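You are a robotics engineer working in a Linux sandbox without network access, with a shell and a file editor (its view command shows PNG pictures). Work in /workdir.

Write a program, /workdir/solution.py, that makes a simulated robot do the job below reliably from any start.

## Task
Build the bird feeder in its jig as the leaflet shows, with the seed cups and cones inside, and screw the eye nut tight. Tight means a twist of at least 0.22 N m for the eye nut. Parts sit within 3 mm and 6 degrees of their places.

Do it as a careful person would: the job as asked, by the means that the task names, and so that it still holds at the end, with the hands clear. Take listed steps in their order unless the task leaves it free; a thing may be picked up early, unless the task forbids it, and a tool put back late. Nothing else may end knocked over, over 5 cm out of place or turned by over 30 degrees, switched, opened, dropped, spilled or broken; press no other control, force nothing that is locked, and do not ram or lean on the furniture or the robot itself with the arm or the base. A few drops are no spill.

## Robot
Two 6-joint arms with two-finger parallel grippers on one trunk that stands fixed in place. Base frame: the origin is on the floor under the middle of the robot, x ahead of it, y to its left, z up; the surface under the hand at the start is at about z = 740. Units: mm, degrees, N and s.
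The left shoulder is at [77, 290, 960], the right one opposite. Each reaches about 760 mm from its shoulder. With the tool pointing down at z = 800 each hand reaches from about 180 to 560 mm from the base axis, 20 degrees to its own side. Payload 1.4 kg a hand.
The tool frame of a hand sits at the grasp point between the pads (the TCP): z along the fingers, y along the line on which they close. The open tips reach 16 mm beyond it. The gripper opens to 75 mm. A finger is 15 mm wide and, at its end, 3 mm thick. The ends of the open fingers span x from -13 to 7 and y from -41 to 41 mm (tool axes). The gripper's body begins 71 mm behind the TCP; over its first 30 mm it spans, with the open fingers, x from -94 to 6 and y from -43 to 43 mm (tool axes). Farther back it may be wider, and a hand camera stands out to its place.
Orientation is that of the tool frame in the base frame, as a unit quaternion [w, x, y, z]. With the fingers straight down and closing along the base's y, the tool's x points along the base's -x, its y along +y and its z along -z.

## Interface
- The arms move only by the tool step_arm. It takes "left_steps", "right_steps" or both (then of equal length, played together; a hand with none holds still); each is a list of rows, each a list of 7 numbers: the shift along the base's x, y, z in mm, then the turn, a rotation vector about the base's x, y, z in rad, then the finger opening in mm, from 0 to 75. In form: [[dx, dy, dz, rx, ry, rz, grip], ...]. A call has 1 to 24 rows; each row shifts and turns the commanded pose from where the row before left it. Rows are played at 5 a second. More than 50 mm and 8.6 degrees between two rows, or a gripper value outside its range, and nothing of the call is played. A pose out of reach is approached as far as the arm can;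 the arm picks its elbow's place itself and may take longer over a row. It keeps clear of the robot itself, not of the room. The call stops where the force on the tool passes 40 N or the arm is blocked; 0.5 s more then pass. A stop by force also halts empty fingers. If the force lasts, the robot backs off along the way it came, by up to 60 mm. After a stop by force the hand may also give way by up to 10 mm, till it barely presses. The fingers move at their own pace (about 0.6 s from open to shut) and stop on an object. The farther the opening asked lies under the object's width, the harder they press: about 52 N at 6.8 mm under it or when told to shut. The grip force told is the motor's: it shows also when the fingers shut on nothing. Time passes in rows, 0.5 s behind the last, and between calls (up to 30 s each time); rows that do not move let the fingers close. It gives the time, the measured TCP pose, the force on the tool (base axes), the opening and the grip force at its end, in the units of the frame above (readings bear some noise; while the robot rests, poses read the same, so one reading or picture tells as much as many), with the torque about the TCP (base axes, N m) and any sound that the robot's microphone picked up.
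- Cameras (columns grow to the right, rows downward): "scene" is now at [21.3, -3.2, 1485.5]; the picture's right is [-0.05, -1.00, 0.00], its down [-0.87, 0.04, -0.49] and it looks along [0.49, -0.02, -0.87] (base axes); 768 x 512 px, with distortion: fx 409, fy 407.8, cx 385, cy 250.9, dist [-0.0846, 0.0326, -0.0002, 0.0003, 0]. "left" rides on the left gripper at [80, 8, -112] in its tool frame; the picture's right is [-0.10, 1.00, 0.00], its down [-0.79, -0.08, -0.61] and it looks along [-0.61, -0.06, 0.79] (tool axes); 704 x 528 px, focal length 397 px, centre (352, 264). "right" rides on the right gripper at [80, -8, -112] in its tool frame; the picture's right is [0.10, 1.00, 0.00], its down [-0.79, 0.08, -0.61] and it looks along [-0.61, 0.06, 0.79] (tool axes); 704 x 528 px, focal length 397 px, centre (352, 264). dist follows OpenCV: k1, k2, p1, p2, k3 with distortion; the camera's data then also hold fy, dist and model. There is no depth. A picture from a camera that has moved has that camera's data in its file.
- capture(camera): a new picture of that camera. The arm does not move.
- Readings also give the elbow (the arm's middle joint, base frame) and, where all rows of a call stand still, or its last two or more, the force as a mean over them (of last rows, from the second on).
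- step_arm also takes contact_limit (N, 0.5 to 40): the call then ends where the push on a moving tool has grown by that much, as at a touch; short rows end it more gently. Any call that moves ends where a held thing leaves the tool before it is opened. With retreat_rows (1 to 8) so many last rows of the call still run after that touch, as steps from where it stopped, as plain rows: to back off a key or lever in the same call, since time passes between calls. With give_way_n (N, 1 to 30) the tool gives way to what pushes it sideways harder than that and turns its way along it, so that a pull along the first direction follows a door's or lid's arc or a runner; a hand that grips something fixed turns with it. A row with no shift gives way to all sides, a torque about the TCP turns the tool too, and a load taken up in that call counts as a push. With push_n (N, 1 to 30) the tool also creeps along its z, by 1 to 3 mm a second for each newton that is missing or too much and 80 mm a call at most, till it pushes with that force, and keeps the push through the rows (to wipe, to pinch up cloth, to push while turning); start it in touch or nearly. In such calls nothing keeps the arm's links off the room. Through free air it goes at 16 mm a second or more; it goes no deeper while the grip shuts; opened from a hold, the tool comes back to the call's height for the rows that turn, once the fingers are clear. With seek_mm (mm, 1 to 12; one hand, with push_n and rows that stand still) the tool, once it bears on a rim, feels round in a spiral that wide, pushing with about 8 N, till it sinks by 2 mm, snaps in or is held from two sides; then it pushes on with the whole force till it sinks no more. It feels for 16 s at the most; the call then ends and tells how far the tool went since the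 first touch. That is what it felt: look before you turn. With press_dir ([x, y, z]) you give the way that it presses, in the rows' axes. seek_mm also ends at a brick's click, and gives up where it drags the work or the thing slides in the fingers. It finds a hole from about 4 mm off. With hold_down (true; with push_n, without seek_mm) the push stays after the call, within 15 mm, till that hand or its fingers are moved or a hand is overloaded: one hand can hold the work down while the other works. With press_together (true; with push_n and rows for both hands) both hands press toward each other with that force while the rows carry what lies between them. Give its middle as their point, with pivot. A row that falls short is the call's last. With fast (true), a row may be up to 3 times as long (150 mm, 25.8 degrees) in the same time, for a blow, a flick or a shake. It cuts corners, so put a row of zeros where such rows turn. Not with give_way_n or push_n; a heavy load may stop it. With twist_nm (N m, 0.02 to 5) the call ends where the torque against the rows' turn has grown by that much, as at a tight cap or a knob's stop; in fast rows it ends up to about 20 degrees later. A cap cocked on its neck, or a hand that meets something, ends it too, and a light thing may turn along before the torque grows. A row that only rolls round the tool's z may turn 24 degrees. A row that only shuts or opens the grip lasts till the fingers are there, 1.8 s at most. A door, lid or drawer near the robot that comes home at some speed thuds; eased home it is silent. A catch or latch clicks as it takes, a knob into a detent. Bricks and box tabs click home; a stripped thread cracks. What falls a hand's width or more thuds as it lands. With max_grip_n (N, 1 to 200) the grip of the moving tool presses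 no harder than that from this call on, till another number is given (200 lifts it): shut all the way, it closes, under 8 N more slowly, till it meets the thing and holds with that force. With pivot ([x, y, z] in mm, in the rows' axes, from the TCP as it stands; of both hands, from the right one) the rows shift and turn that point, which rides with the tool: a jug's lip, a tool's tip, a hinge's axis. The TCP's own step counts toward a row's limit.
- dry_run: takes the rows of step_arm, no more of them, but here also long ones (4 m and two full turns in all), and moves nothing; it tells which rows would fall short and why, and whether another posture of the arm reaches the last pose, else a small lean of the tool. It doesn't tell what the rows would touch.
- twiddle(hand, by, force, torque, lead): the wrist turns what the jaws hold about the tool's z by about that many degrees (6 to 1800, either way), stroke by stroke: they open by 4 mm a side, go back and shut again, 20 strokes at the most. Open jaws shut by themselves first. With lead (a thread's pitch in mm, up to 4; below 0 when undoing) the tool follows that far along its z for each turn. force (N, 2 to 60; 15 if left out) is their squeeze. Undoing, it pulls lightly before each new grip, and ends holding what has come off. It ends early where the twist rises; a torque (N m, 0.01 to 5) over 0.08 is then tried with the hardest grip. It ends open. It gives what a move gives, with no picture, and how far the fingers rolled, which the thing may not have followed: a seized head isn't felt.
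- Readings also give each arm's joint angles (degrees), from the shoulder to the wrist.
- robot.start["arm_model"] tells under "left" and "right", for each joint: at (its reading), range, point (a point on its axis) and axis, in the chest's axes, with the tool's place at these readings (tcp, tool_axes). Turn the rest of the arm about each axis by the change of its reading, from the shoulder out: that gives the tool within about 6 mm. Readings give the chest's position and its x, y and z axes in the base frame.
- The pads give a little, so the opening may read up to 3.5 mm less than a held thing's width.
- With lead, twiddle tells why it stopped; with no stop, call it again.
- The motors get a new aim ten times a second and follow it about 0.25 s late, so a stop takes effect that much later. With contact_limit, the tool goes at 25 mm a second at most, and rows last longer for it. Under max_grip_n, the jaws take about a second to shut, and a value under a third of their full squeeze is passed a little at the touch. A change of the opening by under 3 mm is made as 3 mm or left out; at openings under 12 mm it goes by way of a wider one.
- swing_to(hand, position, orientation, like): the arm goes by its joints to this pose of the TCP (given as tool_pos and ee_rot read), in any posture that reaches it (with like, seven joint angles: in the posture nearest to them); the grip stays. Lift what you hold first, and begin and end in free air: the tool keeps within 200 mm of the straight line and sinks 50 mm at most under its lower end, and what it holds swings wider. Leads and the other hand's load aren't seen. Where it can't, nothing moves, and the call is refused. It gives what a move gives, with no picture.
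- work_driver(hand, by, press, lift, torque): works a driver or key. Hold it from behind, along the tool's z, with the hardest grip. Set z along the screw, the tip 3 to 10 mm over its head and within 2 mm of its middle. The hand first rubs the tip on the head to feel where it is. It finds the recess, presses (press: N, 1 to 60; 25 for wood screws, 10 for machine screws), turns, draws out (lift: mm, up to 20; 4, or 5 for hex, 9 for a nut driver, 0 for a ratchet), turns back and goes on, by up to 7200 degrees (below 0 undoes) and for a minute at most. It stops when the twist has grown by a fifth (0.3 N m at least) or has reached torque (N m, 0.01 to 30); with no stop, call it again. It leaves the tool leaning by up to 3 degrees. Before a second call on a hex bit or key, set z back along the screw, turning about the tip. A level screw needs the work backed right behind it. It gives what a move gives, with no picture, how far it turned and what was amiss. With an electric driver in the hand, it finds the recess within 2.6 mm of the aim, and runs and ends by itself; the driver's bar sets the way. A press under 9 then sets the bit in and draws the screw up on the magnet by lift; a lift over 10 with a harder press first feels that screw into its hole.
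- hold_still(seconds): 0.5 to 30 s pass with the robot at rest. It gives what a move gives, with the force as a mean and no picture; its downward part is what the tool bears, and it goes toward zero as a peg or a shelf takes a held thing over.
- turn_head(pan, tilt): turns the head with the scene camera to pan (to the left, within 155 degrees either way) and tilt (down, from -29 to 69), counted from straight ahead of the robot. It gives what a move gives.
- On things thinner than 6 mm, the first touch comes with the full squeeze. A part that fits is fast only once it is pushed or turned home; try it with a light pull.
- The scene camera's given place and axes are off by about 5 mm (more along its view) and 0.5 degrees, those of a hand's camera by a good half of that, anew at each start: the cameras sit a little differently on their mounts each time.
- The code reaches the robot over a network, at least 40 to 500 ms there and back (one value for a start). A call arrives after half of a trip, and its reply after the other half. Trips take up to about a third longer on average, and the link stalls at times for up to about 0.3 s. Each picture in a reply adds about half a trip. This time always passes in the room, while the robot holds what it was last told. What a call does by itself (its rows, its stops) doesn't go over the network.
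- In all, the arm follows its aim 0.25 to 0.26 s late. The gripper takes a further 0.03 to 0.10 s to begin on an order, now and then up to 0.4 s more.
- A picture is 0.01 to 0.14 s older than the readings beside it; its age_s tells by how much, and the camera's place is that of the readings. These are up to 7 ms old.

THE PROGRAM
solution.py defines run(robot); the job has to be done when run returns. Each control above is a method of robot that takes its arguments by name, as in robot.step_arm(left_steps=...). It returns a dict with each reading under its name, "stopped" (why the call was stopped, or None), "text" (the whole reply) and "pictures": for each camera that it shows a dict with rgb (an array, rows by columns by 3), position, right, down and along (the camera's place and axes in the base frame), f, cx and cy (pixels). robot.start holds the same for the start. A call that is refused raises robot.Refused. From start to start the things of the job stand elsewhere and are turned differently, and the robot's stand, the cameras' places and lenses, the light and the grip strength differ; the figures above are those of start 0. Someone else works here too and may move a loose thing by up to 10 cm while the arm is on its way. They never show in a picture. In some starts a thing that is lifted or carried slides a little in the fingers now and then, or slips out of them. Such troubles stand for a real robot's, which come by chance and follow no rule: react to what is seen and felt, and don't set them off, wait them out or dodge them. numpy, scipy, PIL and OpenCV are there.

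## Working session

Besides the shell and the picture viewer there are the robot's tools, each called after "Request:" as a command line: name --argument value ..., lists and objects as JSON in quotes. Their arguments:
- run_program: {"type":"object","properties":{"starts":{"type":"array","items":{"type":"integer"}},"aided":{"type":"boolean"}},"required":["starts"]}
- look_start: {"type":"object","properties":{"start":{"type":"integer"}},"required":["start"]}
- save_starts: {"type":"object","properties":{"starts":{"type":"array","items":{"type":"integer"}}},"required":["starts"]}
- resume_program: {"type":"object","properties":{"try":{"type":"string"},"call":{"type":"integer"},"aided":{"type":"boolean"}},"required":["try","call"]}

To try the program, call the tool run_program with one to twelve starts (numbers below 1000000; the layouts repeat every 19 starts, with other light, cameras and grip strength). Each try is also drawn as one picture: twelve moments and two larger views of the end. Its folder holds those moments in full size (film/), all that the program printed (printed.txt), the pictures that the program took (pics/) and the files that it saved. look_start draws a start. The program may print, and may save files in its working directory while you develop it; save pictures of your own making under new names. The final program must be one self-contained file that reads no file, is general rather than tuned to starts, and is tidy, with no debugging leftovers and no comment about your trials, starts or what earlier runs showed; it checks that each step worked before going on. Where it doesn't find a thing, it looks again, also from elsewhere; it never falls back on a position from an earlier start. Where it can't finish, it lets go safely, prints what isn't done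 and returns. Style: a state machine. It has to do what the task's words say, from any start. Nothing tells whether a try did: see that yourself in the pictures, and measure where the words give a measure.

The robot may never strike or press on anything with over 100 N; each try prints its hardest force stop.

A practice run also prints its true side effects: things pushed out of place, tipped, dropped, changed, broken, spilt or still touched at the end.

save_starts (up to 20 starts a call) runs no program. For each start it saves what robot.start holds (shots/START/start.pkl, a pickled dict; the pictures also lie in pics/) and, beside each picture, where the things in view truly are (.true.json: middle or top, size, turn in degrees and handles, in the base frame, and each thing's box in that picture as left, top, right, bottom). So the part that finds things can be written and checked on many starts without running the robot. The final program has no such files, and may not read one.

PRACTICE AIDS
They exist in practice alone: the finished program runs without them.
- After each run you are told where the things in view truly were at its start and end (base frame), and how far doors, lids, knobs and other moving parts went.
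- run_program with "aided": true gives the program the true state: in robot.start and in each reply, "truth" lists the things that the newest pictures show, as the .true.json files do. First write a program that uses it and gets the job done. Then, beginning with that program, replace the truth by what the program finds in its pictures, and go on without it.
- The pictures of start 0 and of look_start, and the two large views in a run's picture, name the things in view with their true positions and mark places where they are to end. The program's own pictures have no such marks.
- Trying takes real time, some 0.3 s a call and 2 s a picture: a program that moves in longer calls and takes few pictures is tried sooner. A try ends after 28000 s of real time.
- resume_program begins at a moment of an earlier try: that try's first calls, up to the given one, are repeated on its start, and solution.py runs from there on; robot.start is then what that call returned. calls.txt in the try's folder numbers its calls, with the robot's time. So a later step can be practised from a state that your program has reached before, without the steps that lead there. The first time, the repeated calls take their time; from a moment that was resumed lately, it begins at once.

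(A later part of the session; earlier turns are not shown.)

```bash
cd /workdir; cat src/h_plan.py
```

```text
# ---------------------------------------------------------------- planning

FREE, WIDE, CELL = 14.0, 26.0, 16.0
HAND_HULL = Convex(gripper(0).corners).corners


class Room:
    """All that a hand must keep clear of: small things as points, large ones as solids."""

    def __init__(self, bodies, solids=(), extra=()):
        self.solids = [(solid.shape, inverse(solid.pose)) for solid in solids]
        self.points = np.vstack([apply(body.pose, body.shape.skin) for body in bodies] + list(extra))
        index = (self.points / CELL).round().astype(int)
        _, first, self.cell_of = np.unique(index @ (1, 1 << 10, 1 << 20), return_index=True, return_inverse=True)
        self.cells = index[first] * CELL
        self.tree = cKDTree(self.points, 40, balanced_tree=False, compact_nodes=False)
        self.besides = np.zeros((0, 3))

    def and_part(self, shape, pose):
        """The same room with one more part in it, which counts for the hand alone."""
        room = copy.copy(self)
        room.besides = apply(pose, shape.skin)
        return room

    def ground(self, points):
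        """The height of the mat if it lies under all the points, else that of the table."""
        low = points * (1, 1, 0) + (TABLE_HEIGHT + 1) * Z
        on_mat = any(solid is MAT and solid.distance(apply(back, low)).max() < 0 for solid, back in self.solids)
        return TABLE_HEIGHT + on_mat * (MAT_TOP - TABLE_TOP)

    def clear_of(self, shape, pose, most=FREE):
        """How far the shape at this pose is from everything, up to the most that matters."""
        back, reach = inverse(pose), most + 0.87 * CELL
        near = np.linalg.norm(self.cells - apply(pose, shape.centre), axis=1) < shape.radius + reach
        near[near] = shape.distance(apply(back, self.cells[near])) < reach
        points = np.vstack([self.points[near[self.cell_of]], self.besides]) if near.any() else self.besides
        own = apply(pose, shape.wire)
        return min([shape.distance(apply(back, points)).min(initial=most)]
                   + [solid.distance(apply(place, own)).min() for solid, place in self.solids])

    def around(self, arm, q, opening, load=None, most=FREE):
        """The room left round an arm in this posture; load is (shape, pose in the tool)."""
        pose, centres = arm.pose_at(q), arm.balls_at(q)
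        distances = np.min([self.tree.query(centres, distance_upper_bound=45 + most)[0]]
                           + [solid.distance(apply(place, centres)) for solid, place in self.solids], axis=0)
        nearest = min((distances - BALL_RADII)[2:].min(), self.clear_of(gripper(round(opening)), pose, most))
        return nearest if load is None else min(nearest, self.clear_of(load[0], pose @ load[1], most))

    def clearance(self, arm, pose, opening, load=None):
        """The room left round an arm with its tool at this pose, which must be within its reach."""
        q = arm.joints(pose)
        return self.around(arm, q, opening, load) if slack(q) >= -1.5 else -np.inf

    def way_out(self, arm, pose, directions, opening, load, need):
        """The end of the first straight way from the pose into free room, if need be with the tool leaning more and more."""
        start = self.clearance(arm, pose, opening, load)
        level = unit(np.cross(pose[:3, 3] - arm_base(arm.hand), Z))
        for lean, direction in itertools.product((0, 0.003), directions) if start >= need else ():
            for distance in (6, 13, 21, 30, 40, 52, 66, 82, 100, 120):
                end = nudged(pose, np.r_[unit(direction), lean * level] * distance)
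                clear = self.clearance(arm, end, opening, load)
                if clear < max(need, min(start - 1, 3)):
                    break
                if clear >= FREE and distance > 20:
                    return end
        return None


def arm_skin(arm, pose, opening):
    """Points that stand a little out from the arm with its tool at this pose; those of its links come first."""
    balls = arm.balls_at(arm.joints(pose))[:, None] + SPHERE * (BALL_RADII[:, None, None] + 15)
    hand = apply(pose, gripper(round(opening)).skin)
    return [balls.reshape(-1, 3), hand, (hand[::12, None] + 15 * SPHERE[:12]).reshape(-1, 3)]


def passable(room, arm, start, end, opening, load, margin):
    """Whether the arm keeps the margin on the straight line between two postures; near a tight end, less will do."""
    count = int((abs(end - start) @ (9, 9, 7, 5, 4, 2.5)) / (margin + 10)) + 2
    ends = [room.around(arm, q, opening, load, margin + 2) - 2 for q in (start, end)]
    need = np.minimum(np.minimum(ends[0] + 3 * np.arange(count), ends[1] + 3 * np.arange(count)[::-1]), margin)
    postures, order = np.linspace(start, end, count), np.argsort((np.arange(count) * 0.618 + 0.5) % 1)
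    return all(room.around(arm, postures[k], opening, load, margin) >= need[k] for k in order)


def route(room, arm, goal, opening, load=None):
    """Postures that lead the arm from where it is to the goal posture without touching anything, or None."""
    def raised(q, height):
        pose = arm.pose_at(q)
        home = unit((arm_base(arm.hand) - pose[:3, 3]) * (1, 1, 0))
        return [arm.joints(moved(pose, height * (Z + share * home))) for share in (0, 0.8)] + [q - (0, height / 8, 0, 0, 0, 0)]

    nodes, verdicts = [arm.q, goal], {}
    for margin, heights, strays in ((WIDE, (), 0), (WIDE, (40, 90, 160), 6), (10, (), 0), (10, (25, 220), 30), (6, (60,), 40)):
        fresh = [q for end in nodes[:2] for height in heights for q in raised(end, height)]
        fresh += [arm.q + RNG.random(6) * (goal - arm.q) + RNG.normal((0, -18, -10, 0, 0, 0), (10, 12, 15, 15, 12, 25))
                  for _ in range(strays)]
        nodes += [q for q in fresh if slack(q) > 0 and room.around(arm, q, opening, load, WIDE) >= max(margin, FREE)]
        verdicts = {pair: good for pair, good in verdicts.items() if good}
        table = np.array(nodes)
        lengths = np.linalg.norm((table[:, None] - table) * (1, 1, 1, 0.6, 0.6, 0.5), axis=2) + 6
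        for _ in range(30 if margin == WIDE else 120):
            before, path = dijkstra(lengths, indices=1, return_predecessors=True)[1], [0]
            if before[0] < 0:
                break
            while path[-1] != 1:
                path.append(before[path[-1]])
            for a, b in itertools.pairwise(path):
                if (a, b) not in verdicts:
                    verdicts[a, b] = passable(room, arm, nodes[a], nodes[b], opening, load, margin)
                if not verdicts[a, b]:
                    lengths[a, b] = lengths[b, a] = np.inf
                    break
            else:
                return [nodes[k] for k in path[1:]]
    return None


def viewpoints(arm, target, distances=(230, 280), rises=(15, 30, 45, 60, 80)):
    """Tool poses within reach from which the hand's camera sees the target above the fingers."""
    aim = frame(arm.mount[:3, 3], rotation(np.radians(-19) * Y))
    poses = np.array([shift(*target) @ turn(Z, azimuth) for azimuth in range(0, 360, 20)])[:, None] @ np.array(
        [turn(Y, 90 + rise) @ turn(Z, roll) @ shift(z=-distance) @ inverse(aim)
         for rise in rises for roll in range(-135, 181, 45) for distance in distances])
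    return poses[slack(arm.joints(poses)) > 4]


def stretch(room):
    """The cost of a posture that has so many degrees left to the nearest joint limit."""
    return np.where(room >= -1, 2 * np.exp(-room.clip(-2) / 8) + 3 * np.exp(-room.clip(-2) / 2), np.inf)


def cramp(room):
    """The cost of a hold that leaves the hand so many mm of room."""
    return 6 * np.exp(-np.maximum(room, -1) / 2.5)


# ---------------------------------------------------------------- ways to hold a part

@dataclass(eq=False)
class Hold:
    """A way to hold a part at one place, with the ends of the straight ways to it for the empty and the loaded hand."""
    arm: Arm
    grasp: np.ndarray
    width: float
    part: np.ndarray
    opening: float
    empty_out: np.ndarray = None
    loaded_out: np.ndarray = None
    corner: np.ndarray = None
    stop: float = 0.0
    cost: float = 0.0

    @property
    def pose(self):
        return self.part @ self.grasp

    def outside(self, pose, loaded):
        """The end of the way out when the tool truly holds at this pose."""
        return nudged(pose, twist_between(self.pose, self.loaded_out if loaded else self.empty_out))

    def nearness(self, shape, body):
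        """How near the hand, or the part of this shape in it, comes to the body on the ways to this hold."""
        points, hand = apply(body.pose, body.shape.skin), (gripper(round(self.opening)), np.eye(4))
        load = (shape, inverse(self.grasp))
        return min(solid.distance(apply(inverse(nudged(a, twist_between(a, b) * share) @ place), points)).min()
                   for a, b, solids in ((self.pose, self.empty_out, [hand]), (self.pose, self.corner, [hand, load]),
                                        (self.corner, self.loaded_out, [hand, load]))
                   for share in np.linspace(0, 1, 5) for solid, place in solids)


class Spot:
    """A place where a part is taken or put, in one of some poses. It leaves against the way, and is free after the travel.

    The holds are worked out only as they are asked for. A grasp that is the only one may graze what is near.
    """

    def __init__(self, room, kind, grasps, poses, way=-Z, travel=0.0, gaps=(9, 6, 4), stops=(0,), costs=0.0):
        self.room, self.kind, self.grasps, self.way, self.travel, self.gaps = room, kind, grasps, np.array(way), travel, gaps
        self.poses = np.array([moved(pose, -self.way * stop) @ twin for stop in stops for pose in poses for twin in kind.twins])
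        self.stops = np.repeat(stops, len(poses) * len(kind.twins))
        self.costs = (np.repeat(np.tile(np.ones(len(poses)) * costs, len(stops)), len(kind.twins))
                      + (self.stops > 0) + 0.2 * self.stops + 10 * (self.stops / max(travel, 9)).clip(0, 1) ** 4)
        self.need = 0.5 if len(grasps[0]) > 1 else -0.7
        self.bounds, self.holds = {}, {}

    def bound(self, arm):
        """For each grasp and pose that is still in doubt, the least that its hold can cost."""
        if arm not in self.bounds:
            tools = self.poses[None] @ self.grasps[0][:, None]
            lean = np.degrees(np.arccos(-tools[..., 2, 2].clip(-1, 1)))
            ground = self.room.ground(apply(self.poses[0], self.kind.shape.corners))
            above = (tools[..., 2, :3] @ HAND_HULL.T).min(-1) + tools[..., 2, 3] - ground
            inside = arm.joints(tools)
            tools[..., :3, 3] += np.outer(np.minimum(self.stops - self.travel, 0) - 6, self.way)
            outside = arm.joints(tools)
            cost = (stretch(np.minimum(slack(inside), slack(outside))) + 3 * np.exp((35 - outside[..., 2].clip(0)) / 15)
                    + (lean / 45) ** 2 + cramp(above) / 2 + self.costs + arm.handicap)
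            self.bounds[arm] = np.where((above > self.need) & (lean < 110), cost, np.inf)
        return self.bounds[arm]

    def lowest(self, arm):
        """For each grasp, the least that it can cost here."""
        costs = self.bound(arm).min(1)
        for (owner, index), hold in self.holds.items():
            if owner is arm:
                costs[index] = min(costs[index], hold.cost)
        return costs

    def least(self, arm, index):
        """The least cost for this grasp, and its hold if that is settled."""
        bound, hold = self.bound(arm)[index].min(), self.holds.get((arm, index))
        return (hold.cost, hold) if hold and hold.cost <= bound + 0.5 + 0.2 * hold.cost else (bound, None)

    def check(self, arm, index):
        """Works out the cheapest hold of this grasp that is still in doubt."""
        bounds = self.bound(arm)[index]
        choice = bounds.argmin()
        hold = self.try_hold(arm, self.grasps[0][index], self.grasps[1][index], choice)
        if hold:
            hold.cost += bounds[choice]
            self.holds[arm, index] = min(hold, self.holds.get((arm, index), hold), key=lambda each: each.cost)
        bounds[choice] = np.inf

    def ranked(self, arm, limit=20.0):
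        """The arm's holds here with their whole costs, the cheapest first."""
        own = self.grasps[2]
        queue = sorted((cost, index) for index, cost in enumerate(own + self.lowest(arm)) if cost < limit)
        while queue:
            _, index = heapq.heappop(queue)
            cost, hold = self.least(arm, index)
            if hold:
                yield own[index] + cost, hold
            elif cost < limit:
                self.check(arm, index)
                heapq.heappush(queue, (own[index] + cost, index))

    def cheapest(self, arm):
        return list(itertools.islice(self.ranked(arm), 40))

    def try_hold(self, arm, grasp, width, choice):
        part, room = self.poses[choice], self.room
        pose, travel = part @ grasp, max(self.travel - self.stops[choice], 0) + 4
        if room.clearance(arm, pose, width + 2 * self.gaps[-1]) < self.need:
            return None
        least = min(room.clearance(arm, moved(pose, -self.way * step), width)
                    for step in np.linspace(0, travel, int(travel / 12) + 2))
        if least < self.need:
            return None
        back, home = -pose[:3, 2], unit((arm_base(arm.hand) - pose[:3, 3]) * (1, 1, 0))
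        corner = moved(pose, -self.way * travel)
        loaded = room.way_out(arm, corner, (Z - self.way, Z, Z + home, Z + back, back, *(Z + 2 * s * X for s in SIGNS)),
                              width, (self.kind.shape, inverse(grasp)), self.need - 0.3)
        if loaded is None:
            return None
        beside = room.and_part(self.kind.shape, part)
        for rank, spare in enumerate(self.gaps):
            opening = min(width + 2 * spare, 75)
            empty = beside.way_out(arm, pose, (back, back + Z, Z, -self.way), opening, None, self.need)
            if empty is not None:
                tight = min(least, room.clearance(arm, pose, opening))
                cost = 0.7 * rank + cramp(tight)
                return Hold(arm, grasp, width, part, opening, empty, loaded, corner, self.stops[choice], cost)
        return None


class InHand(Spot):
    """The spot of a part that is held already: it has that one hold."""

    def __init__(self, part, arms):
        grasp, width = inverse(part.in_hand), part.width + 1
        super().__init__(None, part.kind, [grasp[None], np.array([width]), np.zeros(1)], [part.pose])
        self.bounds = {arm: np.full((1, 1), np.inf) for arm in arms}
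        self.holds = {(part.holder, 0): Hold(part.holder, grasp, width, part.pose, width)}


@dataclass
class Leg:
    """A part's next stretch of way: its cost with all that follows, the hold at its start and the hold at its end.

    The last hold is the one with which the part will reach its goal; a taker is the other hand's hold in a hand-over.
    """
    cost: float
    first: Hold
    second: Hold
    last: Hold
    taker: Hold = None


def best_transfer(arms, source, target, limit=30.0):
    """The cheapest leg that takes a part from one spot to another in one hand, or None."""
    own = source.grasps[2]
    queue = sorted((cost, k, index) for k, arm in enumerate(arms)
                   for index, cost in enumerate(own + source.lowest(arm) + target.lowest(arm)) if cost < limit)
    best, patience = None, 0.2
    while queue and queue[0][0] + patience < limit:
        _, k, index = heapq.heappop(queue)
        (first, taken), (second, put) = source.least(arms[k], index), target.least(arms[k], index)
        cost = own[index] + first + second
        if cost < limit and taken and put:
            best, limit = Leg(cost, taken, put, put), cost
        elif cost < limit:
            if not queue or cost <= queue[0][0] + 0.2:
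                (source if put else target).check(arms[k], index)
                patience += 0.03 * bool(best)
            heapq.heappush(queue, (cost, k, index))
    return best


def best_relay(arms, source, room, places, target=None):
    """The cheapest leg to one of the places (cost, pose) on the mat, from where the part can go on to the target."""
    kind, options = source.kind, []
    for spot, arm in itertools.product(filter(None, (source, target)), arms):
        spot.cheapest(arm)
    for cost, pose in places:
        inward = Spot(room, kind, source.grasps, [pose], stops=(0, 3, 7, 14, 24, 36) if isinstance(source, InHand) else (0,), costs=cost)
        legs = [(source, inward)] + ([(Spot(room, kind, target.grasps, [pose]), target)] if target else [])
        options.append((sum(min((a.grasps[2] + a.lowest(arm) + b.lowest(arm)).min() for arm in arms) for a, b in legs), legs))
    for bound, legs in sorted(options, key=lambda option: option[0])[:14]:
        first = bound < 50 and best_transfer(arms, *legs[0])
        onward = first and target and best_transfer(arms, *legs[1])
        if onward:
            return Leg(first.cost + onward.cost, first.first, first.second, onward.last)
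        if first and not target:
            return first
    return None


MEETINGS = np.array([frame(place, axes) for place in itertools.product((270, 330, 390), (-150, -50, 50, 150), (900, 970, 1040))
                     for axes in Rotation.random(500, random_state=2).as_matrix()])


def hands_apart(a, b):
    """Whether two open hands keep clear of each other in these holds on one part, and as either backs out."""
    between, skin = inverse(a.grasp) @ b.grasp, gripper(round(b.opening)).skin
    return all(gripper(round(a.opening)).distance(apply(shift(z=first) @ between @ shift(z=-second), skin[::stride])).min()
               > 7 + (first + second) / 5
               for first, second, stride in ((0, 0, 9), (0, 0, 1), (25, 0, 2), (55, 0, 2), (0, 25, 2), (0, 55, 2)))


def meet(room, kind, giver, taker):
    """Finds a place in the air where both arms can hold the part so, and completes the holds; returns its cost."""
    pair = (giver, taker)
    costs = sum(stretch(slack(hold.arm.joints(MEETINGS @ hold.grasp)) - 8) for hold in pair) + (MEETINGS[:, 2, 3] - 900) / 300
    for k in np.argsort(costs)[:30] if costs.min() < np.inf else ():
        for hold in pair:
            hold.part = MEETINGS[k]
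            hold.loaded_out, hold.empty_out = hold.pose, hold.pose @ shift(z=-60)
        links = [Room([], (), arm_skin(hold.arm, hold.pose, hold.opening)[:1]) for hold in pair[::-1]]
        if all(min(room.clearance(hold.arm, pose, hold.opening, (kind.shape, inverse(hold.grasp))),
                   other.clearance(hold.arm, pose, hold.opening)) >= FREE
               for hold, other in zip(pair, links) for pose in (hold.pose, hold.empty_out)):
            return costs[k]
    return np.inf


def best_handover(arms, source, room, target):
    """The cheapest leg on which one hand passes the part in the air to the other, which can bring it to the target."""
    kind, best = source.kind, None
    for giving, taking in (arms, arms[::-1]):
        firsts = source.cheapest(giving)
        lasts = target.cheapest(taking) if firsts else []
        pairs = sorted(((a + b, first, last, twin) for a, first in firsts for b, last in lasts for twin in kind.twins[::len(kind.twins) // 8 or 1]),
                       key=lambda pair: pair[0])
        tries = 0
        for cost, first, last, twin in pairs:
            if best and cost > best.cost - 1 or tries > 12:
                break
            giver = Hold(giving, first.grasp, first.width, None, first.width + 14)
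            taker = Hold(taking, twin @ last.grasp, last.width, None, last.width + 18)
            if hands_apart(giver, taker):
                cost, tries = cost + meet(room, kind, giver, taker), tries + 1
                if cost < (best.cost if best else np.inf):
                    best = Leg(cost, first, giver, last, taker)
    return best
```

```bash
cd /workdir; cat src/g_world.py; cat dev/sm.sh; cat dev/hook.py; cat dev/x11.py
```

```text
# ---------------------------------------------------------------- what is known of the table

SEEN = 0.4


def in_picture(camera, points, hiders):
    """Which of the points a hand's camera at this pose would show."""
    local = apply(inverse(camera), points)
    return in_sight(camera[:3, 3], points, hiders) & (abs(local[:, :2]) < local[:, 2:] * (0.85, 0.63)).all(1)


class World:
    """The jig, the parts and the robot's surroundings, kept up to date by looking."""

    def __init__(self, robot, drive):
        self.robot, self.drive = robot, drive
        self.stand = Body(ROBOT_STAND, np.eye(4), traced=False)
        self.kit, self.fixtures, self.solids, self.parts, self.margin = None, [], [self.stand], [], 3.0
        self.missing, self.lost, self.tints, self.views = list(LOOSE), [], {}, {}

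    def set_kit(self, kit):
        self.kit = kit
        self.fixtures = [Body(BASE, kit), Body(JIG_AND_RACKS, kit)]
        self.solids = [Body(MAT, kit), self.stand, Body(TABLE, kit, traced=False), Body(LEAFLET, kit, traced=False)]
        self.parts = [Part(kind.shape, kit @ pose, spread(0.5, 0.3), kind=kind, travel=travel) for kind, pose, travel in RACKED]

    def capture(self, camera):
        return View(self.robot.capture(camera=camera)["pictures"][camera])

    def refresh(self):
        """Brings up to date what goes with the arms."""
        self.stand.pose = shift(*np.mean([apply(arm.base, arm_base(arm.hand)) - arm_base(arm.hand) for arm in self.drive.arms], 0))
        for part in self.parts:
            if part.holder:
                part.pose = part.holder.pose @ part.in_hand

    def bodies(self):
        """All that shows in a picture or hides something in it."""
        self.refresh()
        grippers = [Body(gripper(round(arm.width), False), arm.pose, traced=False) for arm in self.drive.arms]
        return self.fixtures + self.solids[:2] + self.parts + grippers

    def room(self, arm=None, without=(), coming=()):
        """What the arm must keep clear of; with no arm named, all but the arms. Parts that lie about get a margin."""
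        self.refresh()
        other = arm and self.drive.other(arm)
        parts = [part for part in self.parts if part not in without and part.holder in (None, other)]
        solids = [Body(ROUND_STAND, solid.pose) if solid is self.stand else solid for solid in self.solids]
        extra = [apply(part.pose, part.shape.skin + self.margin * RNG.permutation(np.resize(SPHERE, part.shape.skin.shape)))
                 for part in parts if part in self.strays()]
        if other:
            extra += [points for pose in (other.pose, *coming) for points in arm_skin(other, pose, other.width)]
        return Room(self.fixtures + parts, solids, extra)

    def floor(self, without=(), besides=()):
        return Floor(self.kit, self.fixtures + [part for part in self.parts if not part.holder and part not in without] + list(besides))

    def find_kit(self, view):
        """Finds the jig and its racks in the scene camera's picture; returns whether it did."""
        height = TABLE_HEIGHT - TABLE_TOP
        self.set_kit(shift(450, 0, height))
        trace = Trace(view, self.fixtures + self.solids[:1] + self.parts, pitch=8)
        points = apply(inverse(self.kit), trace.points[::len(trace.points) // 300 + 1])
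        bins = trace.bins()[::len(trace.points) // 300 + 1]
        places = np.array(list(itertools.product(range(280, 640, 7), range(-260, 260, 7), [height])), np.float32)
        guesses = []
        for yaw in range(-15, 16, 3):
            scores = view.edge_scores(places[:, None] + apply(turn(Z, yaw), points).astype(np.float32), bins, 2)
            guesses.append((scores.max(), shift(*places[scores.argmax()]) @ turn(Z, yaw)))
        self.set_kit(max(guesses, key=lambda guess: guess[0])[1])
        view.cov = spread(8, 1.5)
        bodies = self.fixtures + self.solids[:1] + self.parts
        support, _ = self.locate(view, bodies).support()
        kit = view.told @ inverse(view.pose) @ self.kit
        sight = kit[:3, 3] - view.told[:3, 3]
        kit = shift(*view.told[:3, 3] + sight * (height - view.told[2, 3]) / sight[2]) @ turn(Z, np.degrees(np.arctan2(kit[1, 0], kit[0, 0])))
        view.pose = kit @ inverse(self.kit) @ view.pose
        self.set_kit(kit)
        return support > 0.2

    @staticmethod
    def locate(view, bodies, traced=None):
        """Moves the view till the picture fits the bodies."""
        priors, trace = {view: view.pose}, Trace(view, bodies, traced)
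        view.pose = nudged(view.pose, -search([trace], bodies, view.pose[:3, 3], view.cov))
        adjust([Trace(view, bodies, traced)], [view], priors=priors)
        trace = Trace(view, bodies, traced)
        adjust([trace], [view], (1.4, 1, 0.8), priors=priors)
        return trace

    def scan(self, view, camera):
        """Makes a located picture ready to be searched; the mat tells the camera's colour cast."""
        bodies = self.bodies()
        points = apply(self.kit, np.array(list(itertools.product(range(-180, 140, 20), range(-400, 400, 20), [MAT_TOP + 0.5]))))
        points = points[in_sight(view.pose[:3, 3], points, bodies) & view.inside(view.project(points))]
        if len(points) > 40 or camera not in self.tints:
            self.tints[camera] = np.median(view.sample(tone_features(view), view.project(points)), 0) * np.float32((1, 1, 0))
        scan = Scan(view, self.tints[camera])
        scan.explain([Body(body.shape, body.pose, traced=body.traced) for body in bodies + self.solids[3:] if body not in self.loose()])
        return scan

    def loose(self):
        return [part for part in self.parts if not part.seat and not part.holder]

    def strays(self):
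        """The loose parts that are not in their racks."""
        return [part for part in self.loose() if not part.traced]

    def shows(self, arm, part):
        """Whether the hand's camera has enough of the part before it to tell where it is."""
        hiders = [body for body in self.bodies() if body is not part]
        return in_picture(arm.pose @ arm.mount, apply(part.pose, part.shape.skin[::3]), hiders).mean() > 0.3

    def expect_resting(self, part):
        """Sets how far from its noted pose a part that lies somewhere is to be looked for."""
        if part.traced:
            part.cov = spread(1.2, 0.6)
        elif self.floor([part]).lay_flat(part):
            part.cov = spread((3, 3, 0.6), (1, 1, 3 if part.kind.long else 8))
        else:
            part.cov = resting_doubt(part.kind, part.pose) + spread(1, 1.5)

    def lose(self, part):
        part.holder = None
        self.parts.remove(part)
        self.missing.append(part.kind)
        self.lost.append(part)

    def confirm(self, scans):
        """Drops the loose parts that the scans don't show where they were."""
        for part in self.loose():
            views = [Trace(scan.view, scan.bodies + self.loose(), [part], 2).measure(3).support() for scan in scans]
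            if max([share for share, count in views if count > 25], default=1) < 0.45:
                self.lose(part)

    def take_stock(self, scans, places, enough=1.5):
        """Looks for the missing parts near the places; returns the best guess that was too weak, if any."""
        scans, found = [scan.copy(self.loose()) for scan in scans], {}
        while self.missing:
            floor = self.floor()
            found = {kind: found.get(kind) or best_guess(scans, floor, kind, places, self.lost) for kind in self.missing}
            score, part = found.pop(max(found, key=lambda kind: found[kind][0]))
            if score < enough:
                return part if score > 0.4 * enough else None
            self.missing.remove(part.kind)
            self.parts.append(part)
            for scan in scans:
                scan.explain([Body(part.shape, part.pose)])
            found = {kind: (score, other) for kind, (score, other) in found.items()
                     if part.shape.distance(apply(inverse(part.pose) @ other.pose, other.shape.skin)).min() > 5}
        self.lost = []
        return None

    def calibrate_mount(self, arm):
        """Finds how the hand's camera sits, from its view of the fingers at several openings."""
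        views = []
        for opening in (75, 40, AJAR):
            self.drive.set_grip(arm, opening)
            views.append((self.capture(arm.hand), arm.width))
        arm.mount = fit_mount(views, nominal_mount(arm.hand))

    def look(self, arms, part=None):
        """Takes a picture with each of these hands' cameras, and corrects from them the arms and the part.

        Returns whether the pictures bear the part out.
        """
        views = {arm: self.capture(arm.hand) for arm in arms}
        for arm, view in views.items():
            arm.stands_at(view.told @ inverse(arm.told_mount))
        bodies, priors, ties, adrift = self.bodies(), {}, [], []
        landmarks = [body for body in bodies if body.traced and body is not part]
        for arm, view in views.items():
            view.pose, view.cov, _ = arm.camera()
            priors[view] = view.pose
            trace = Trace(view, bodies, landmarks)
            if len(trace.owner) > 60:
                view.pose = nudged(view.pose, -search([trace], landmarks, view.pose[:3, 3], 1.5 * view.cov + spread(0.8, 0.15), 600))
                adjust([Trace(view, bodies, landmarks)], [view], (2, 1.4, 1), priors=priors)
            else:
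                adrift.append(view)
        focus = [part] if part else []
        if part:
            expected = part.pose
            main = views[part.holder or arms[0]]
            if part.holder:
                part.expect_in_hand(main.pose @ inverse(part.holder.mount))
            elif main in adrift:
                carry = lever(part.pose[:3, 3] - main.pose[:3, 3])
                part.cov = part.cov + carry @ main.cov @ carry.T
            priors[part] = self.match(part, [view for view in views.values() if view is main or view not in adrift], bodies)
            if part.holder:
                ties.append((main, part, inverse(main.pose) @ priors[part], part.cov))
                part.cov = None
            for view in set(adrift) - {main}:
                view.pose = nudged(view.pose, -search([Trace(view, bodies, focus, 2)], focus, view.pose[:3, 3], 3 * view.cov))
        for widths in ((2, 1.4, 1), (1.2, 1, 0.8, 0.8)):
            traces = [Trace(view, bodies, traced, pitch) for view in views.values() for traced, pitch in ((landmarks, 4), (focus, 2))]
            covs = adjust(traces, [*views.values(), *focus], widths, ties, priors)
        for arm, view in views.items():
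            arm.learn(view.pose, covs[view])
        self.views = views
        if part:
            part.cov = covs[part] + spread(0.5, 0.5)
            self.support = borne_out(traces, part)
            if self.support < SEEN:
                part.pose = expected
                return False
            if part.kind.round:
                part.pose = unspun(part.pose, expected)
            if part.holder:
                part.in_hand = part.holder.mount @ inverse(main.pose) @ part.pose
        return True

    @staticmethod
    def match(part, views, bodies):
        """Brings the part onto its edges, searching more widely if they are not where it should be.

        Returns the pose from which it is then expected not to stray.
        """
        expected, doubt, fits = part.pose, part.cov, []
        for widening in (1, 3, 6):
            part.pose, part.cov = expected, doubt * widening ** 2
            part.pose = nudged(expected, search([Trace(view, bodies, [part], 2) for view in views], [part], expected[:3, 3], part.cov))
            traces = [Trace(view, bodies, [part], 2) for view in views]
            adjust(traces, [part], (2, 1.4, 1, 1), priors={part: expected})
            fits.append((borne_out(traces, part) - 0.02 * widening, part.pose, expected if widening == 1 else part.pose))
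            if fits[-1][0] > 0.62:
                break
        _, part.pose, expected = max(fits, key=lambda fit: fit[0])
        part.cov = doubt
        return expected


def borne_out(traces, part):
    shares, counts = np.array([trace.support([part]) for trace in traces]).T
    return shares @ counts / max(counts.sum(), 20)


def finger_edges(opening):
    """Points on those edges of the fingers that the hand's own camera sees."""
    z, back, front, inner, outer = np.array(FINGER).T
    lines = [(a, b, int(1.2 * (a[2] - b[2])) + 1) for x, y in ((front, outer), (back, inner))
             for a, b in itertools.pairwise(np.c_[x, y + opening / 2, z])]
    lines.append((*[np.array([front[0], opening / 2 + y, z[0]]) for y in (0.7, 2.0)], 9))
    place = np.vstack([np.linspace(a, b, count, endpoint=False) for a, b, count in lines])
    tangent = np.vstack([np.tile(unit(b - a), (count, 1)) for a, b, count in lines])
    return *[np.vstack([points, points * (1, -1, 1)]) for points in (place, tangent)], np.zeros(2 * len(place), int)


def fit_mount(views, mount):
    """The camera's pose in the tool frame that fits these pairs of view and opening."""
    tool, traces, fits = Body(None, np.eye(4), spread(2.8, 0.07)), [], []
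    for view, opening in views:
        view.pose = mount
        traces.append(Trace(view, [tool], edges=finger_edges(opening)))
    for start in [search(traces, [tool], np.zeros(3), 1.5 * tool.cov) for _ in range(4)]:
        tool.pose = nudged(np.eye(4), start)
        for widths in ((3, 2, 1.4, 1), (1.4, 1, 1, 0.8, 0.8)):
            adjust(traces, [tool], widths, priors={tool: np.eye(4)})
        fits.append((sum(trace.support()[0] for trace in traces), tool.pose))
    return inverse(max(fits, key=lambda fit: fit[0])[1]) @ mount
#!/bin/bash
# short view of a run's log
grep -E "==|--|Trouble|END|pressed|DEV|heard|stopped|REACH|Error|tight\.|built|Not done|^wall" $1/printed.txt | sed -E 's/ +/ /g; s/ g \[[^]]*\]//; s/ F \[.*//; s/stopped in row.*hand\)://' | cut -c1-${2:-150} | uniq


# ---- development only
import pickle, time, traceback, resource
np.set_printoptions(precision=2, suppress=True, linewidth=220)
LOG = {'calls': [], 'looks': [], 'snaps': {}}
WALL = {}
class Rec:
    def __init__(s, robot): s._r = robot; s.start = robot.start; s.Refused = robot.Refused; s.n = 0; s.last = robot.start
    def __getattr__(s, name):
        def f(**k):
            t = time.time(); r = getattr(s._r, name)(**k); s.n += 1; WALL[name] = WALL.get(name, 0) + time.time() - t
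            if 'left_tool_pos' in r: s.last = r
            LOG['calls'].append((s.n, name, k, {a: b for a, b in r.items() if a != 'pictures'}))
            if r.get('stopped'): print('   [%d] stopped:' % s.n, r['stopped'])
            elif 'out of reach' in r.get('text', ''): print('   [%d] OUT OF REACH' % s.n)
            if 'heard:' in r.get('text', ''): print('   [%d] heard:' % s.n, r['text'].split('heard:')[1][:60].strip())
            return r
        return f
def note(*a): print('   ' + ' '.join(str(np.round(x, 1)) if isinstance(x, (np.ndarray, float)) else str(x) for x in a))
def tell(self, tag):
    e = self.errors()
    note(tag, (e[0] if not self.seat.reach else e.ravel()), 'tilt', axes_along(self.way).T @ twist_between(self.home, self.part.pose)[3:] * 57.3, 'F', self.arm.force)
Fitting.tell = tell
_capture = World.capture
def capture(self, camera):
    v = _capture(self, camera); v.n = self.robot.n; v.camera = camera; return v
World.capture = capture
_look = World.look
VERBOSE = True
def look(self, arms, part=None):
    before = {a: a.camera() for a in arms}; pre = part and (part.holder.pose @ part.in_hand if part.holder else part.pose)
    out = _look(self, arms, part); views = self.views
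    txt = ''
    for k, (a, v) in enumerate(views.items()):
        e = twist_between(before[a][0], v.pose)
        txt += ' %s#%d d%.1f/%.1f' % (a.hand[0], v.n, np.linalg.norm(e[:3]), np.degrees(np.linalg.norm(e[3:])))
    if part: txt += ' | %s s%.2f' % (np.round(twist_between(pre, part.pose) * [1, 1, 1, 57.3, 57.3, 57.3], 1), self.support)
    if VERBOSE: print('      look' + txt)
    LOG['looks'].append(dict(views=[(v.n, v.camera, v.pose) for v in views.values()], kit=self.kit,
        parts=[(p.kind.name, p.pose, p is part) for p in self.parts], arms={a.hand: (a.q, a.pose, a.width, a.mount, a.state.copy()) for a in self.drive.arms},
        before={a.hand: before[a][:2] for a in arms}))
    return out
World.look = look
_best_guess = best_guess
def best_guess(*a):
    s, p = _best_guess(*a); p.score = s; return s, p
def dump(): pickle.dump(LOG, open('log.pkl', 'wb'))
def run(robot):
    t = time.time()
    try: main(Rec(robot))
    except Exception: print(traceback.format_exc())
    print('wall %.0f' % (time.time() - t), {k: round(v) for k, v in WALL.items()}, 'cpu %.0f' % time.process_time(), 'MB', resource.getrusage(0).ru_maxrss // 1024)
    dump()
KINDS = {k.name: k for k in (PERCH, CUP, CONE, GABLE, RAIL, BEAM, SLAT, BOARD, BEAD, NUT)}
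SEATS = [s for step in LEAFLET_STEPS for s in step]
def snapshot(w):
    return pickle.dumps(dict(n=w.robot.n, kit=w.kit, arms=[dict(a.__dict__) for a in w.drive.arms], extra=w.tints, missing=[k.name for k in w.missing],
        parts=[dict(p.__dict__, shape=None, kind=p.kind.name, seat=p.seat and SEATS.index(p.seat) + 1, holder=p.holder and p.holder.hand) for p in w.parts]))
def restore(w, blob):
    S = pickle.loads(blob); w.set_kit(S['kit']); w.robot.n = S['n']; w.tints = S['extra']; w.missing = [KINDS[k] for k in S['missing']]
    for a, d in zip(w.drive.arms, S['arms']):
        if len(d['state']) == 21:
            s = d.pop('state'); d.pop('cov'); a.state = np.r_[s[:6] - sag(d['q']), np.zeros(12), s[12:15], 0, 0, 0, s[15:]]; a.cov = a.cov.copy(); a.cov[:6, :6] /= 9; a.cov[18:21, 18:21] /= 9
        a.__dict__.update(d)
    w.parts = []
    for d in S['parts']:
        k = KINDS[d['kind']]; p = Part(k.shape, d['pose']); p.__dict__.update(d, shape=k.shape, kind=k, seat=d['seat'] and SEATS[d['seat'] - 1], holder=d['holder'] and w.drive.arms[HANDS.index(d['holder'])]); p.gripped = p.in_hand if p.gripped is None else p.gripped; w.parts.append(p)
def where(w, p): return (inverse(w.kit) @ p.pose)[:3, 3].round().astype(int)
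def wrap(name, before=None, after=None):
    old = getattr(Builder, name)
    def new(self, *a):
        t = time.process_time()
        if before: before(self)
        out = old(self, *a)
        if after: after(self, out, time.process_time() - t)
        return out
    new.__name__ = name; setattr(Builder, name, new)
def snap(b): LOG['snaps'][b.robot.n] = snapshot(b.world)
def planned(b, out, t):
    if out is None or out.__name__ in ('make_way', 'choose', 'reach_nut'): return
    leg = b.leg; h = leg.first if out.__name__ == 'take' else leg.second
    note('==' if out.__name__ == 'take' else '--', out.__name__, b.part.kind.name, where(b.world, b.part), 'for', SEATS.index(b.seat), 'call', b.robot.n, 'cost %.1f' % leg.cost, h.arm.hand,
         'g', h.grasp[:3, 3], 'z', leg.first.pose[:3, 2], leg.second.pose[:3, 2], 'stop', leg.second.stop, 'sl %.0f' % slack(h.arm.joints(leg.second.pose)),
         'BLOCKER' if b.blocked else 'HANDOVER' if leg.taker else '' if leg.second is leg.last else 'RELAY', '%.0fs' % t)
wrap('choose', snap, planned); wrap('make_way', None, planned); wrap('carry', snap, planned)
wrap('search', None, lambda b, out, t: note('survey', [(p.kind.name[-5:], round(float(getattr(p, 'score', 0)), 1), *map(int, where(b.world, p)), round(np.degrees(np.arccos(p.pose[2, 2].clip(-1, 1))))) for p in b.world.strays()], 'missing', [k.name for k in b.world.missing], '%.0fs' % t))
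def main(robot):
    b = Builder(robot)
    wrap('reach_nut', snap); wrap('run_down', snap); wrap('tighten', snap); wrap('survey', snap)
    skipped = []
    seats = Builder.open_seats
    Builder.open_seats = lambda self: [s for s in seats(self) if s not in skipped]
    b.run(b.wake)
    while b.open_seats() and (b.seat.kind in (PERCH, CUP, CONE, RAIL, SLAT)) and len(skipped) < 4 and b.seat not in skipped:
        print('DEV SKIP', SEATS.index(b.seat)); skipped.append(b.seat); b.troubles = 0; b.part = None
        b.run(b.survey)
```

```bash
cd /workdir; cat src/f_vision.py
```

```text
# ---------------------------------------------------------------- seeing

@dataclass(eq=False)
class Body:
    """A rigid thing: its shape, its pose, the covariance of that pose, and whether its edges are looked for."""
    shape: Shape
    pose: np.ndarray
    cov: np.ndarray = None
    traced: bool = True


class View:
    """One picture, as from a pinhole camera whose pose is x right, y down, z along."""

    BINS = 8

    def __init__(self, picture):
        self.focal = np.array([picture["f"], picture.get("fy", picture["f"])], float)
        self.middle = np.array([picture["cx"], picture["cy"]], float)
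        image = np.ascontiguousarray(picture["rgb"]).astype(np.float32)
        if "dist" in picture:
            matrix = np.array([[self.focal[0], 0, self.middle[0]], [0, self.focal[1], self.middle[1]], [0, 0, 1]])
            image = cv2.undistort(image, matrix, np.array(picture["dist"], float))
        self.rgb = image
        self.size = np.array(image.shape[1::-1])
        self.pose = self.told = picture_pose(picture)
        self.cov = None
        self.channels = cv2.GaussianBlur(image @ np.float32([[0.33, 0.9, -0.45], [0.34, -0.9, -0.45], [0.33, 0, 0.9]]),
                                         (0, 0), 0.7)
        self._maps = {}

    def project(self, points):
        local = (points - self.pose[:3, 3]) @ self.pose[:3, :3]
        return local[..., :2] / np.maximum(local[..., 2:], 1e-3) * self.focal + self.middle

    def rays(self, pixels):
        flat = (np.atleast_2d(pixels) - self.middle) / self.focal
        return unit(np.c_[flat, np.ones(len(flat))] @ self.pose[:3, :3].T)

    def on_plane(self, pixels, height):
        rays = self.rays(pixels)
        return self.pose[:3, 3] + rays * ((height - self.pose[2, 3]) / rays[:, 2:])

    def inside(self, pixels, margin=4):
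        return ((pixels > margin) & (pixels < self.size - margin)).all(-1)

    def pixel_motion(self, points):
        """How the points' pixels move as the points move: n x 2 x 3."""
        local = (points - self.pose[:3, 3]) @ self.pose[:3, :3]
        axes = self.pose[:3, :3].T
        return (axes[None, :2] - (local[:, :2] / local[:, 2:])[:, :, None] * axes[2]) \
            * (self.focal[None, :, None] / local[:, 2, None, None])

    def sample(self, image, pixels):
        if not pixels.size:
            return np.zeros((*pixels.shape[:-1], image.shape[2]), np.float32)
        flat = pixels.reshape(-1, pixels.shape[-2], 2).astype(np.float32) if pixels.ndim > 2 \
            else pixels[:, None].astype(np.float32)
        return cv2.remap(image, flat, None, cv2.INTER_LINEAR, borderMode=cv2.BORDER_REPLICATE) \
            .reshape(*pixels.shape[:-1], -1)

    def edge_map(self, blur):
        """For each edge direction, how much edge lies near each pixel (0 to 255), less what is common there."""
        if not self._maps:
            smooth = cv2.GaussianBlur(self.channels, (0, 0), 0.7)
            gx, gy = cv2.Sobel(smooth, cv2.CV_32F, 1, 0, scale=0.125), cv2.Sobel(smooth, cv2.CV_32F, 0, 1, scale=0.125)
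            ones = np.ones(3, np.float32)
            xx, yy, xy = (gx * gx) @ ones, (gy * gy) @ ones, (gx * gy) @ ones
            contrast = np.sqrt(xx + yy) / (smooth[..., 0] + 25)
            contrast = np.maximum(contrast - 0.8 * cv2.GaussianBlur(np.minimum(contrast, 0.04), (0, 0), 3), 0)
            strength = contrast / (contrast + 0.02)
            angle = np.arctan2(2 * xy, xx - yy)
            self._maps[0] = [np.uint8(255 * strength * np.maximum(np.cos(angle - 2 * np.pi * k / self.BINS), 0) ** 3)
                             for k in range(self.BINS)]
        if blur not in self._maps:
            self._maps[blur] = np.array([cv2.GaussianBlur(layer, (0, 0), blur) for layer in self._maps[0]])
        return self._maps[blur]

    def edge_scores(self, points, bins, blur):
        """For each set of edge points, how much edge of their directions lies there."""
        return self.edge_at(self.project(points), bins, blur).mean(-1)

    def edge_at(self, pixels, bins, blur):
        column, row = ((pixels[..., k] + 0.5).astype(int).clip(0, self.size[k] - 1) for k in (0, 1))
        return self.edge_map(blur)[bins, row, column] * np.float32(blur ** 0.5 / 255)


def in_sight(eye, points, bodies):
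    """Which of the points none of the bodies hides from the eye."""
    depth = np.linalg.norm(points - eye, axis=1)
    rays, seen = (points - eye) / depth[:, None], np.ones(len(points), bool)
    for body in bodies:
        near = rays_near(eye, rays, apply(body.pose, body.shape.centre), body.shape.radius)
        near = near[seen[near]]
        if len(near):
            axes = body.pose[:3, :3]
            seen[near] = body.shape.cast((eye - body.pose[:3, 3]) @ axes, rays[near] @ axes) > depth[near] - 0.2
    return seen


def shown_edges(view, bodies, traced, pitch):
    """The edge points of the traced bodies that the view should show, some pitch pixels apart: place, tangent, owner."""
    eye, columns = view.pose[:3, 3], [np.zeros((0, 10))]
    for index, body in enumerate(bodies):
        if body.traced if traced is None else body in traced:
            place, tangent, out, first, second, smooth, length, rank = body.shape.outline
            sight = place - (eye - body.pose[:3, 3]) @ body.pose[:3, :3]
            seen = length * np.linalg.norm(np.cross(tangent, sight), axis=1) * view.focal[0] / (sight ** 2).sum(1)
            keep = (rank * pitch < seen) & (~smooth | ((first * sight).sum(1) * (second * sight).sum(1) < 0))
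            keep &= view.inside(view.project(apply(body.pose, place)))
            columns.append(np.c_[place[keep], tangent[keep], np.full(keep.sum(), index),
                                 apply(body.pose, place[keep] + 0.3 * out[keep])])
    table = np.vstack(columns)
    table = table[in_sight(eye, table[:, 7:], bodies)]
    return table[:, :3], table[:, 3:6], table[:, 6].astype(int)


class Trace:
    """The model edges that a view should show, as points in their bodies' frames."""

    def __init__(self, view, bodies, traced=None, pitch=4.0, edges=None):
        self.view, self.bodies = view, bodies
        self.place, self.tangent, self.owner = edges or shown_edges(view, bodies, traced, pitch)
        self.update()

    def update(self):
        poses = np.array([body.pose for body in self.bodies])[self.owner]
        self.points = np.einsum("nij,nj->ni", poses[:, :3, :3], self.place) + poses[:, :3, 3]
        self.pixels = self.view.project(self.points)
        self.motion = self.view.pixel_motion(self.points)
        self.along = unit(np.einsum("nij,njk,nk->ni", self.motion, poses[:, :3, :3], self.tangent))
        self.across = self.along[:, ::-1] * (-1, 1)

    def of(self, bodies):
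        return np.isin(self.owner, [i for i, body in enumerate(self.bodies) if body in bodies])

    def bins(self):
        return (np.arctan2(self.across[:, 1], self.across[:, 0]) / np.pi * View.BINS).round().astype(int) % View.BINS

    def jacobian(self, origin):
        """Pixel motion for a twist of the points about the origin: n x 2 x 6."""
        return np.concatenate([self.motion, np.cross((self.points - origin)[:, None], self.motion)], axis=2)

    def measure(self, reach):
        """Finds the picture's edges across each model edge: their offsets and how clear they are."""
        steps = np.arange(-reach - 2, reach + 3)
        grid = self.pixels[:, None] + steps[:, None] * self.across[:, None]
        profile = sum(self.view.sample(self.view.channels, grid + k * self.along[:, None]) for k in (-1.5, 0, 1.5)) / 3
        slope = np.linalg.norm(profile[:, 2:] - profile[:, :-2], axis=2) / 2
        before, here, after = slope[:, :-2], slope[:, 1:-1], slope[:, 2:]
        contrast = np.maximum(here - 0.6, 0) / (profile[:, 2:-2, 0] + 25)
        self.clarity = np.where((here >= before) & (here > after), contrast ** 2 / (contrast ** 2 + 0.018 ** 2), 0)
        self.offsets = steps[2:-2] + 0.5 * (after - before) / np.maximum(2 * here - before - after, 1e-6)
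        self.anchor, self.normal = self.pixels.copy(), self.across.copy()
        return self

    def match(self, width):
        """For each point, the offset to the likeliest edge and the weight that it deserves."""
        offsets = self.offsets - ((self.pixels - self.anchor) * self.normal).sum(1)[:, None]
        likely = self.clarity * np.exp(-0.5 * (offsets / width) ** 2)
        rows, best = np.arange(len(offsets)), likely.argmax(1)
        return offsets[rows, best], likely[rows, best] ** 2 / (likely.sum(1) + 0.05)

    def support(self, bodies=None):
        """How well the picture's edges bear the model out (0 to 1), and over how many points."""
        chosen = np.ones(len(self.owner), bool) if bodies is None else self.of(bodies)
        if not chosen.any():
            return 0.0, 0
        return self.match(1.0)[1][chosen].mean(), int(chosen.sum())


def search(traces, movers, origin, cov, count=1500):
    """The twist about the origin, drawn from cov, that lays the movers' edges best on those of the pictures."""
    root = np.linalg.cholesky(cov + 1e-12 * np.eye(6))
    sets = []
    for trace in traces:
        chosen = np.flatnonzero(trace.of(movers))
        if len(chosen) > 5:
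            chosen = chosen[np.linspace(0, len(chosen) - 1, min(len(chosen), 260)).astype(int)]
            sets.append((trace.view, trace.pixels[chosen].astype(np.float32),
                         (trace.jacobian(origin)[chosen] @ root).reshape(-1, 6).astype(np.float32), trace.bins()[chosen]))
    if not sets:
        return np.zeros(6)
    stacked = np.vstack([motion for _, _, motion, _ in sets])
    values, vectors = np.linalg.eigh(2 * stacked.T @ stacked / len(stacked))
    draws = np.vstack([np.zeros(6), 1.2 * RNG.standard_normal((count, 6))])
    widest = np.sqrt(values[-1])
    for blur in [b for b in (8, 4) if widest > 1.5 * b] + [2, 2, 1, 1]:
        score = -0.002 * (draws ** 2).sum(1)
        for view, pixels, motion, bins in sets:
            tried = pixels + (draws.astype(np.float32) @ motion.T).reshape(len(draws), -1, 2)
            score += view.edge_at(tried, bins, blur).sum(1) * 2 / len(stacked)
        best = draws[np.argsort(-score)[:count // 40]]
        step = 1 / np.sqrt(values / (0.5 * blur) ** 2 + 4)
        draws = np.vstack([best, np.repeat(best, 20, 0) + (RNG.standard_normal((20 * len(best), 6)) * step) @ vectors.T])
    return root @ best[0]


def adjust(traces, free, widths=(3, 2, 1.4, 1, 0.8, 0.8), ties=(), priors=None):
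    """Moves the free views and bodies till the edges agree; returns the covariance of each.

    A tie (a, b, pose of b in a, covariance) holds two of them together.
    """
    slots = {item: slice(6 * k, 6 * k + 6) for k, item in enumerate(free)}
    priors = priors or {item: item.pose for item in free}
    for trace in traces:
        trace.update()
    traces = [trace for trace in traces if len(trace.owner)]
    for trace in traces:
        trace.measure(int(2.5 * widths[0]) + 1)
    for width in widths:
        information, pull = 1e-9 * np.eye(6 * len(free)), np.zeros(6 * len(free))
        for item, slot in slots.items():
            if item.cov is not None:
                weight = np.linalg.inv(item.cov)
                information[slot, slot] += weight
                pull[slot] += weight @ twist_between(item.pose, priors[item])
        for a, b, relative, cov in ties:
            rows = np.zeros((6, len(pull)))
            rows[:, slots[b]] = np.eye(6)
            if a in slots:
                rows[:, slots[a]] = -lever(b.pose[:3, 3] - a.pose[:3, 3])
            weighted = rows.T @ np.linalg.inv(cov)
            information += weighted @ rows
            pull += weighted @ twist_between(b.pose, a.pose @ relative)
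        for trace in traces:
            offset, weight = trace.match(width)
            rows, across = np.zeros((len(offset), len(pull))), np.einsum("ni,nij->nj", trace.normal, trace.motion)
            for item, slot in slots.items():
                chosen, sign = (slice(None), -1) if item is trace.view else (trace.of([item]), 1)
                rows[chosen, slot] = sign * np.c_[across[chosen], np.cross(trace.points[chosen] - item.pose[:3, 3], across[chosen])]
            weighted = rows.T * (weight / width ** 2)
            information += weighted @ rows
            pull += weighted @ offset
        cov = np.linalg.inv(information)
        step = cov @ pull
        for item, slot in slots.items():
            item.pose = nudged(item.pose, step[slot])
        for trace in traces:
            trace.update()
    return {item: cov[slot, slot] for item, slot in slots.items()}
```

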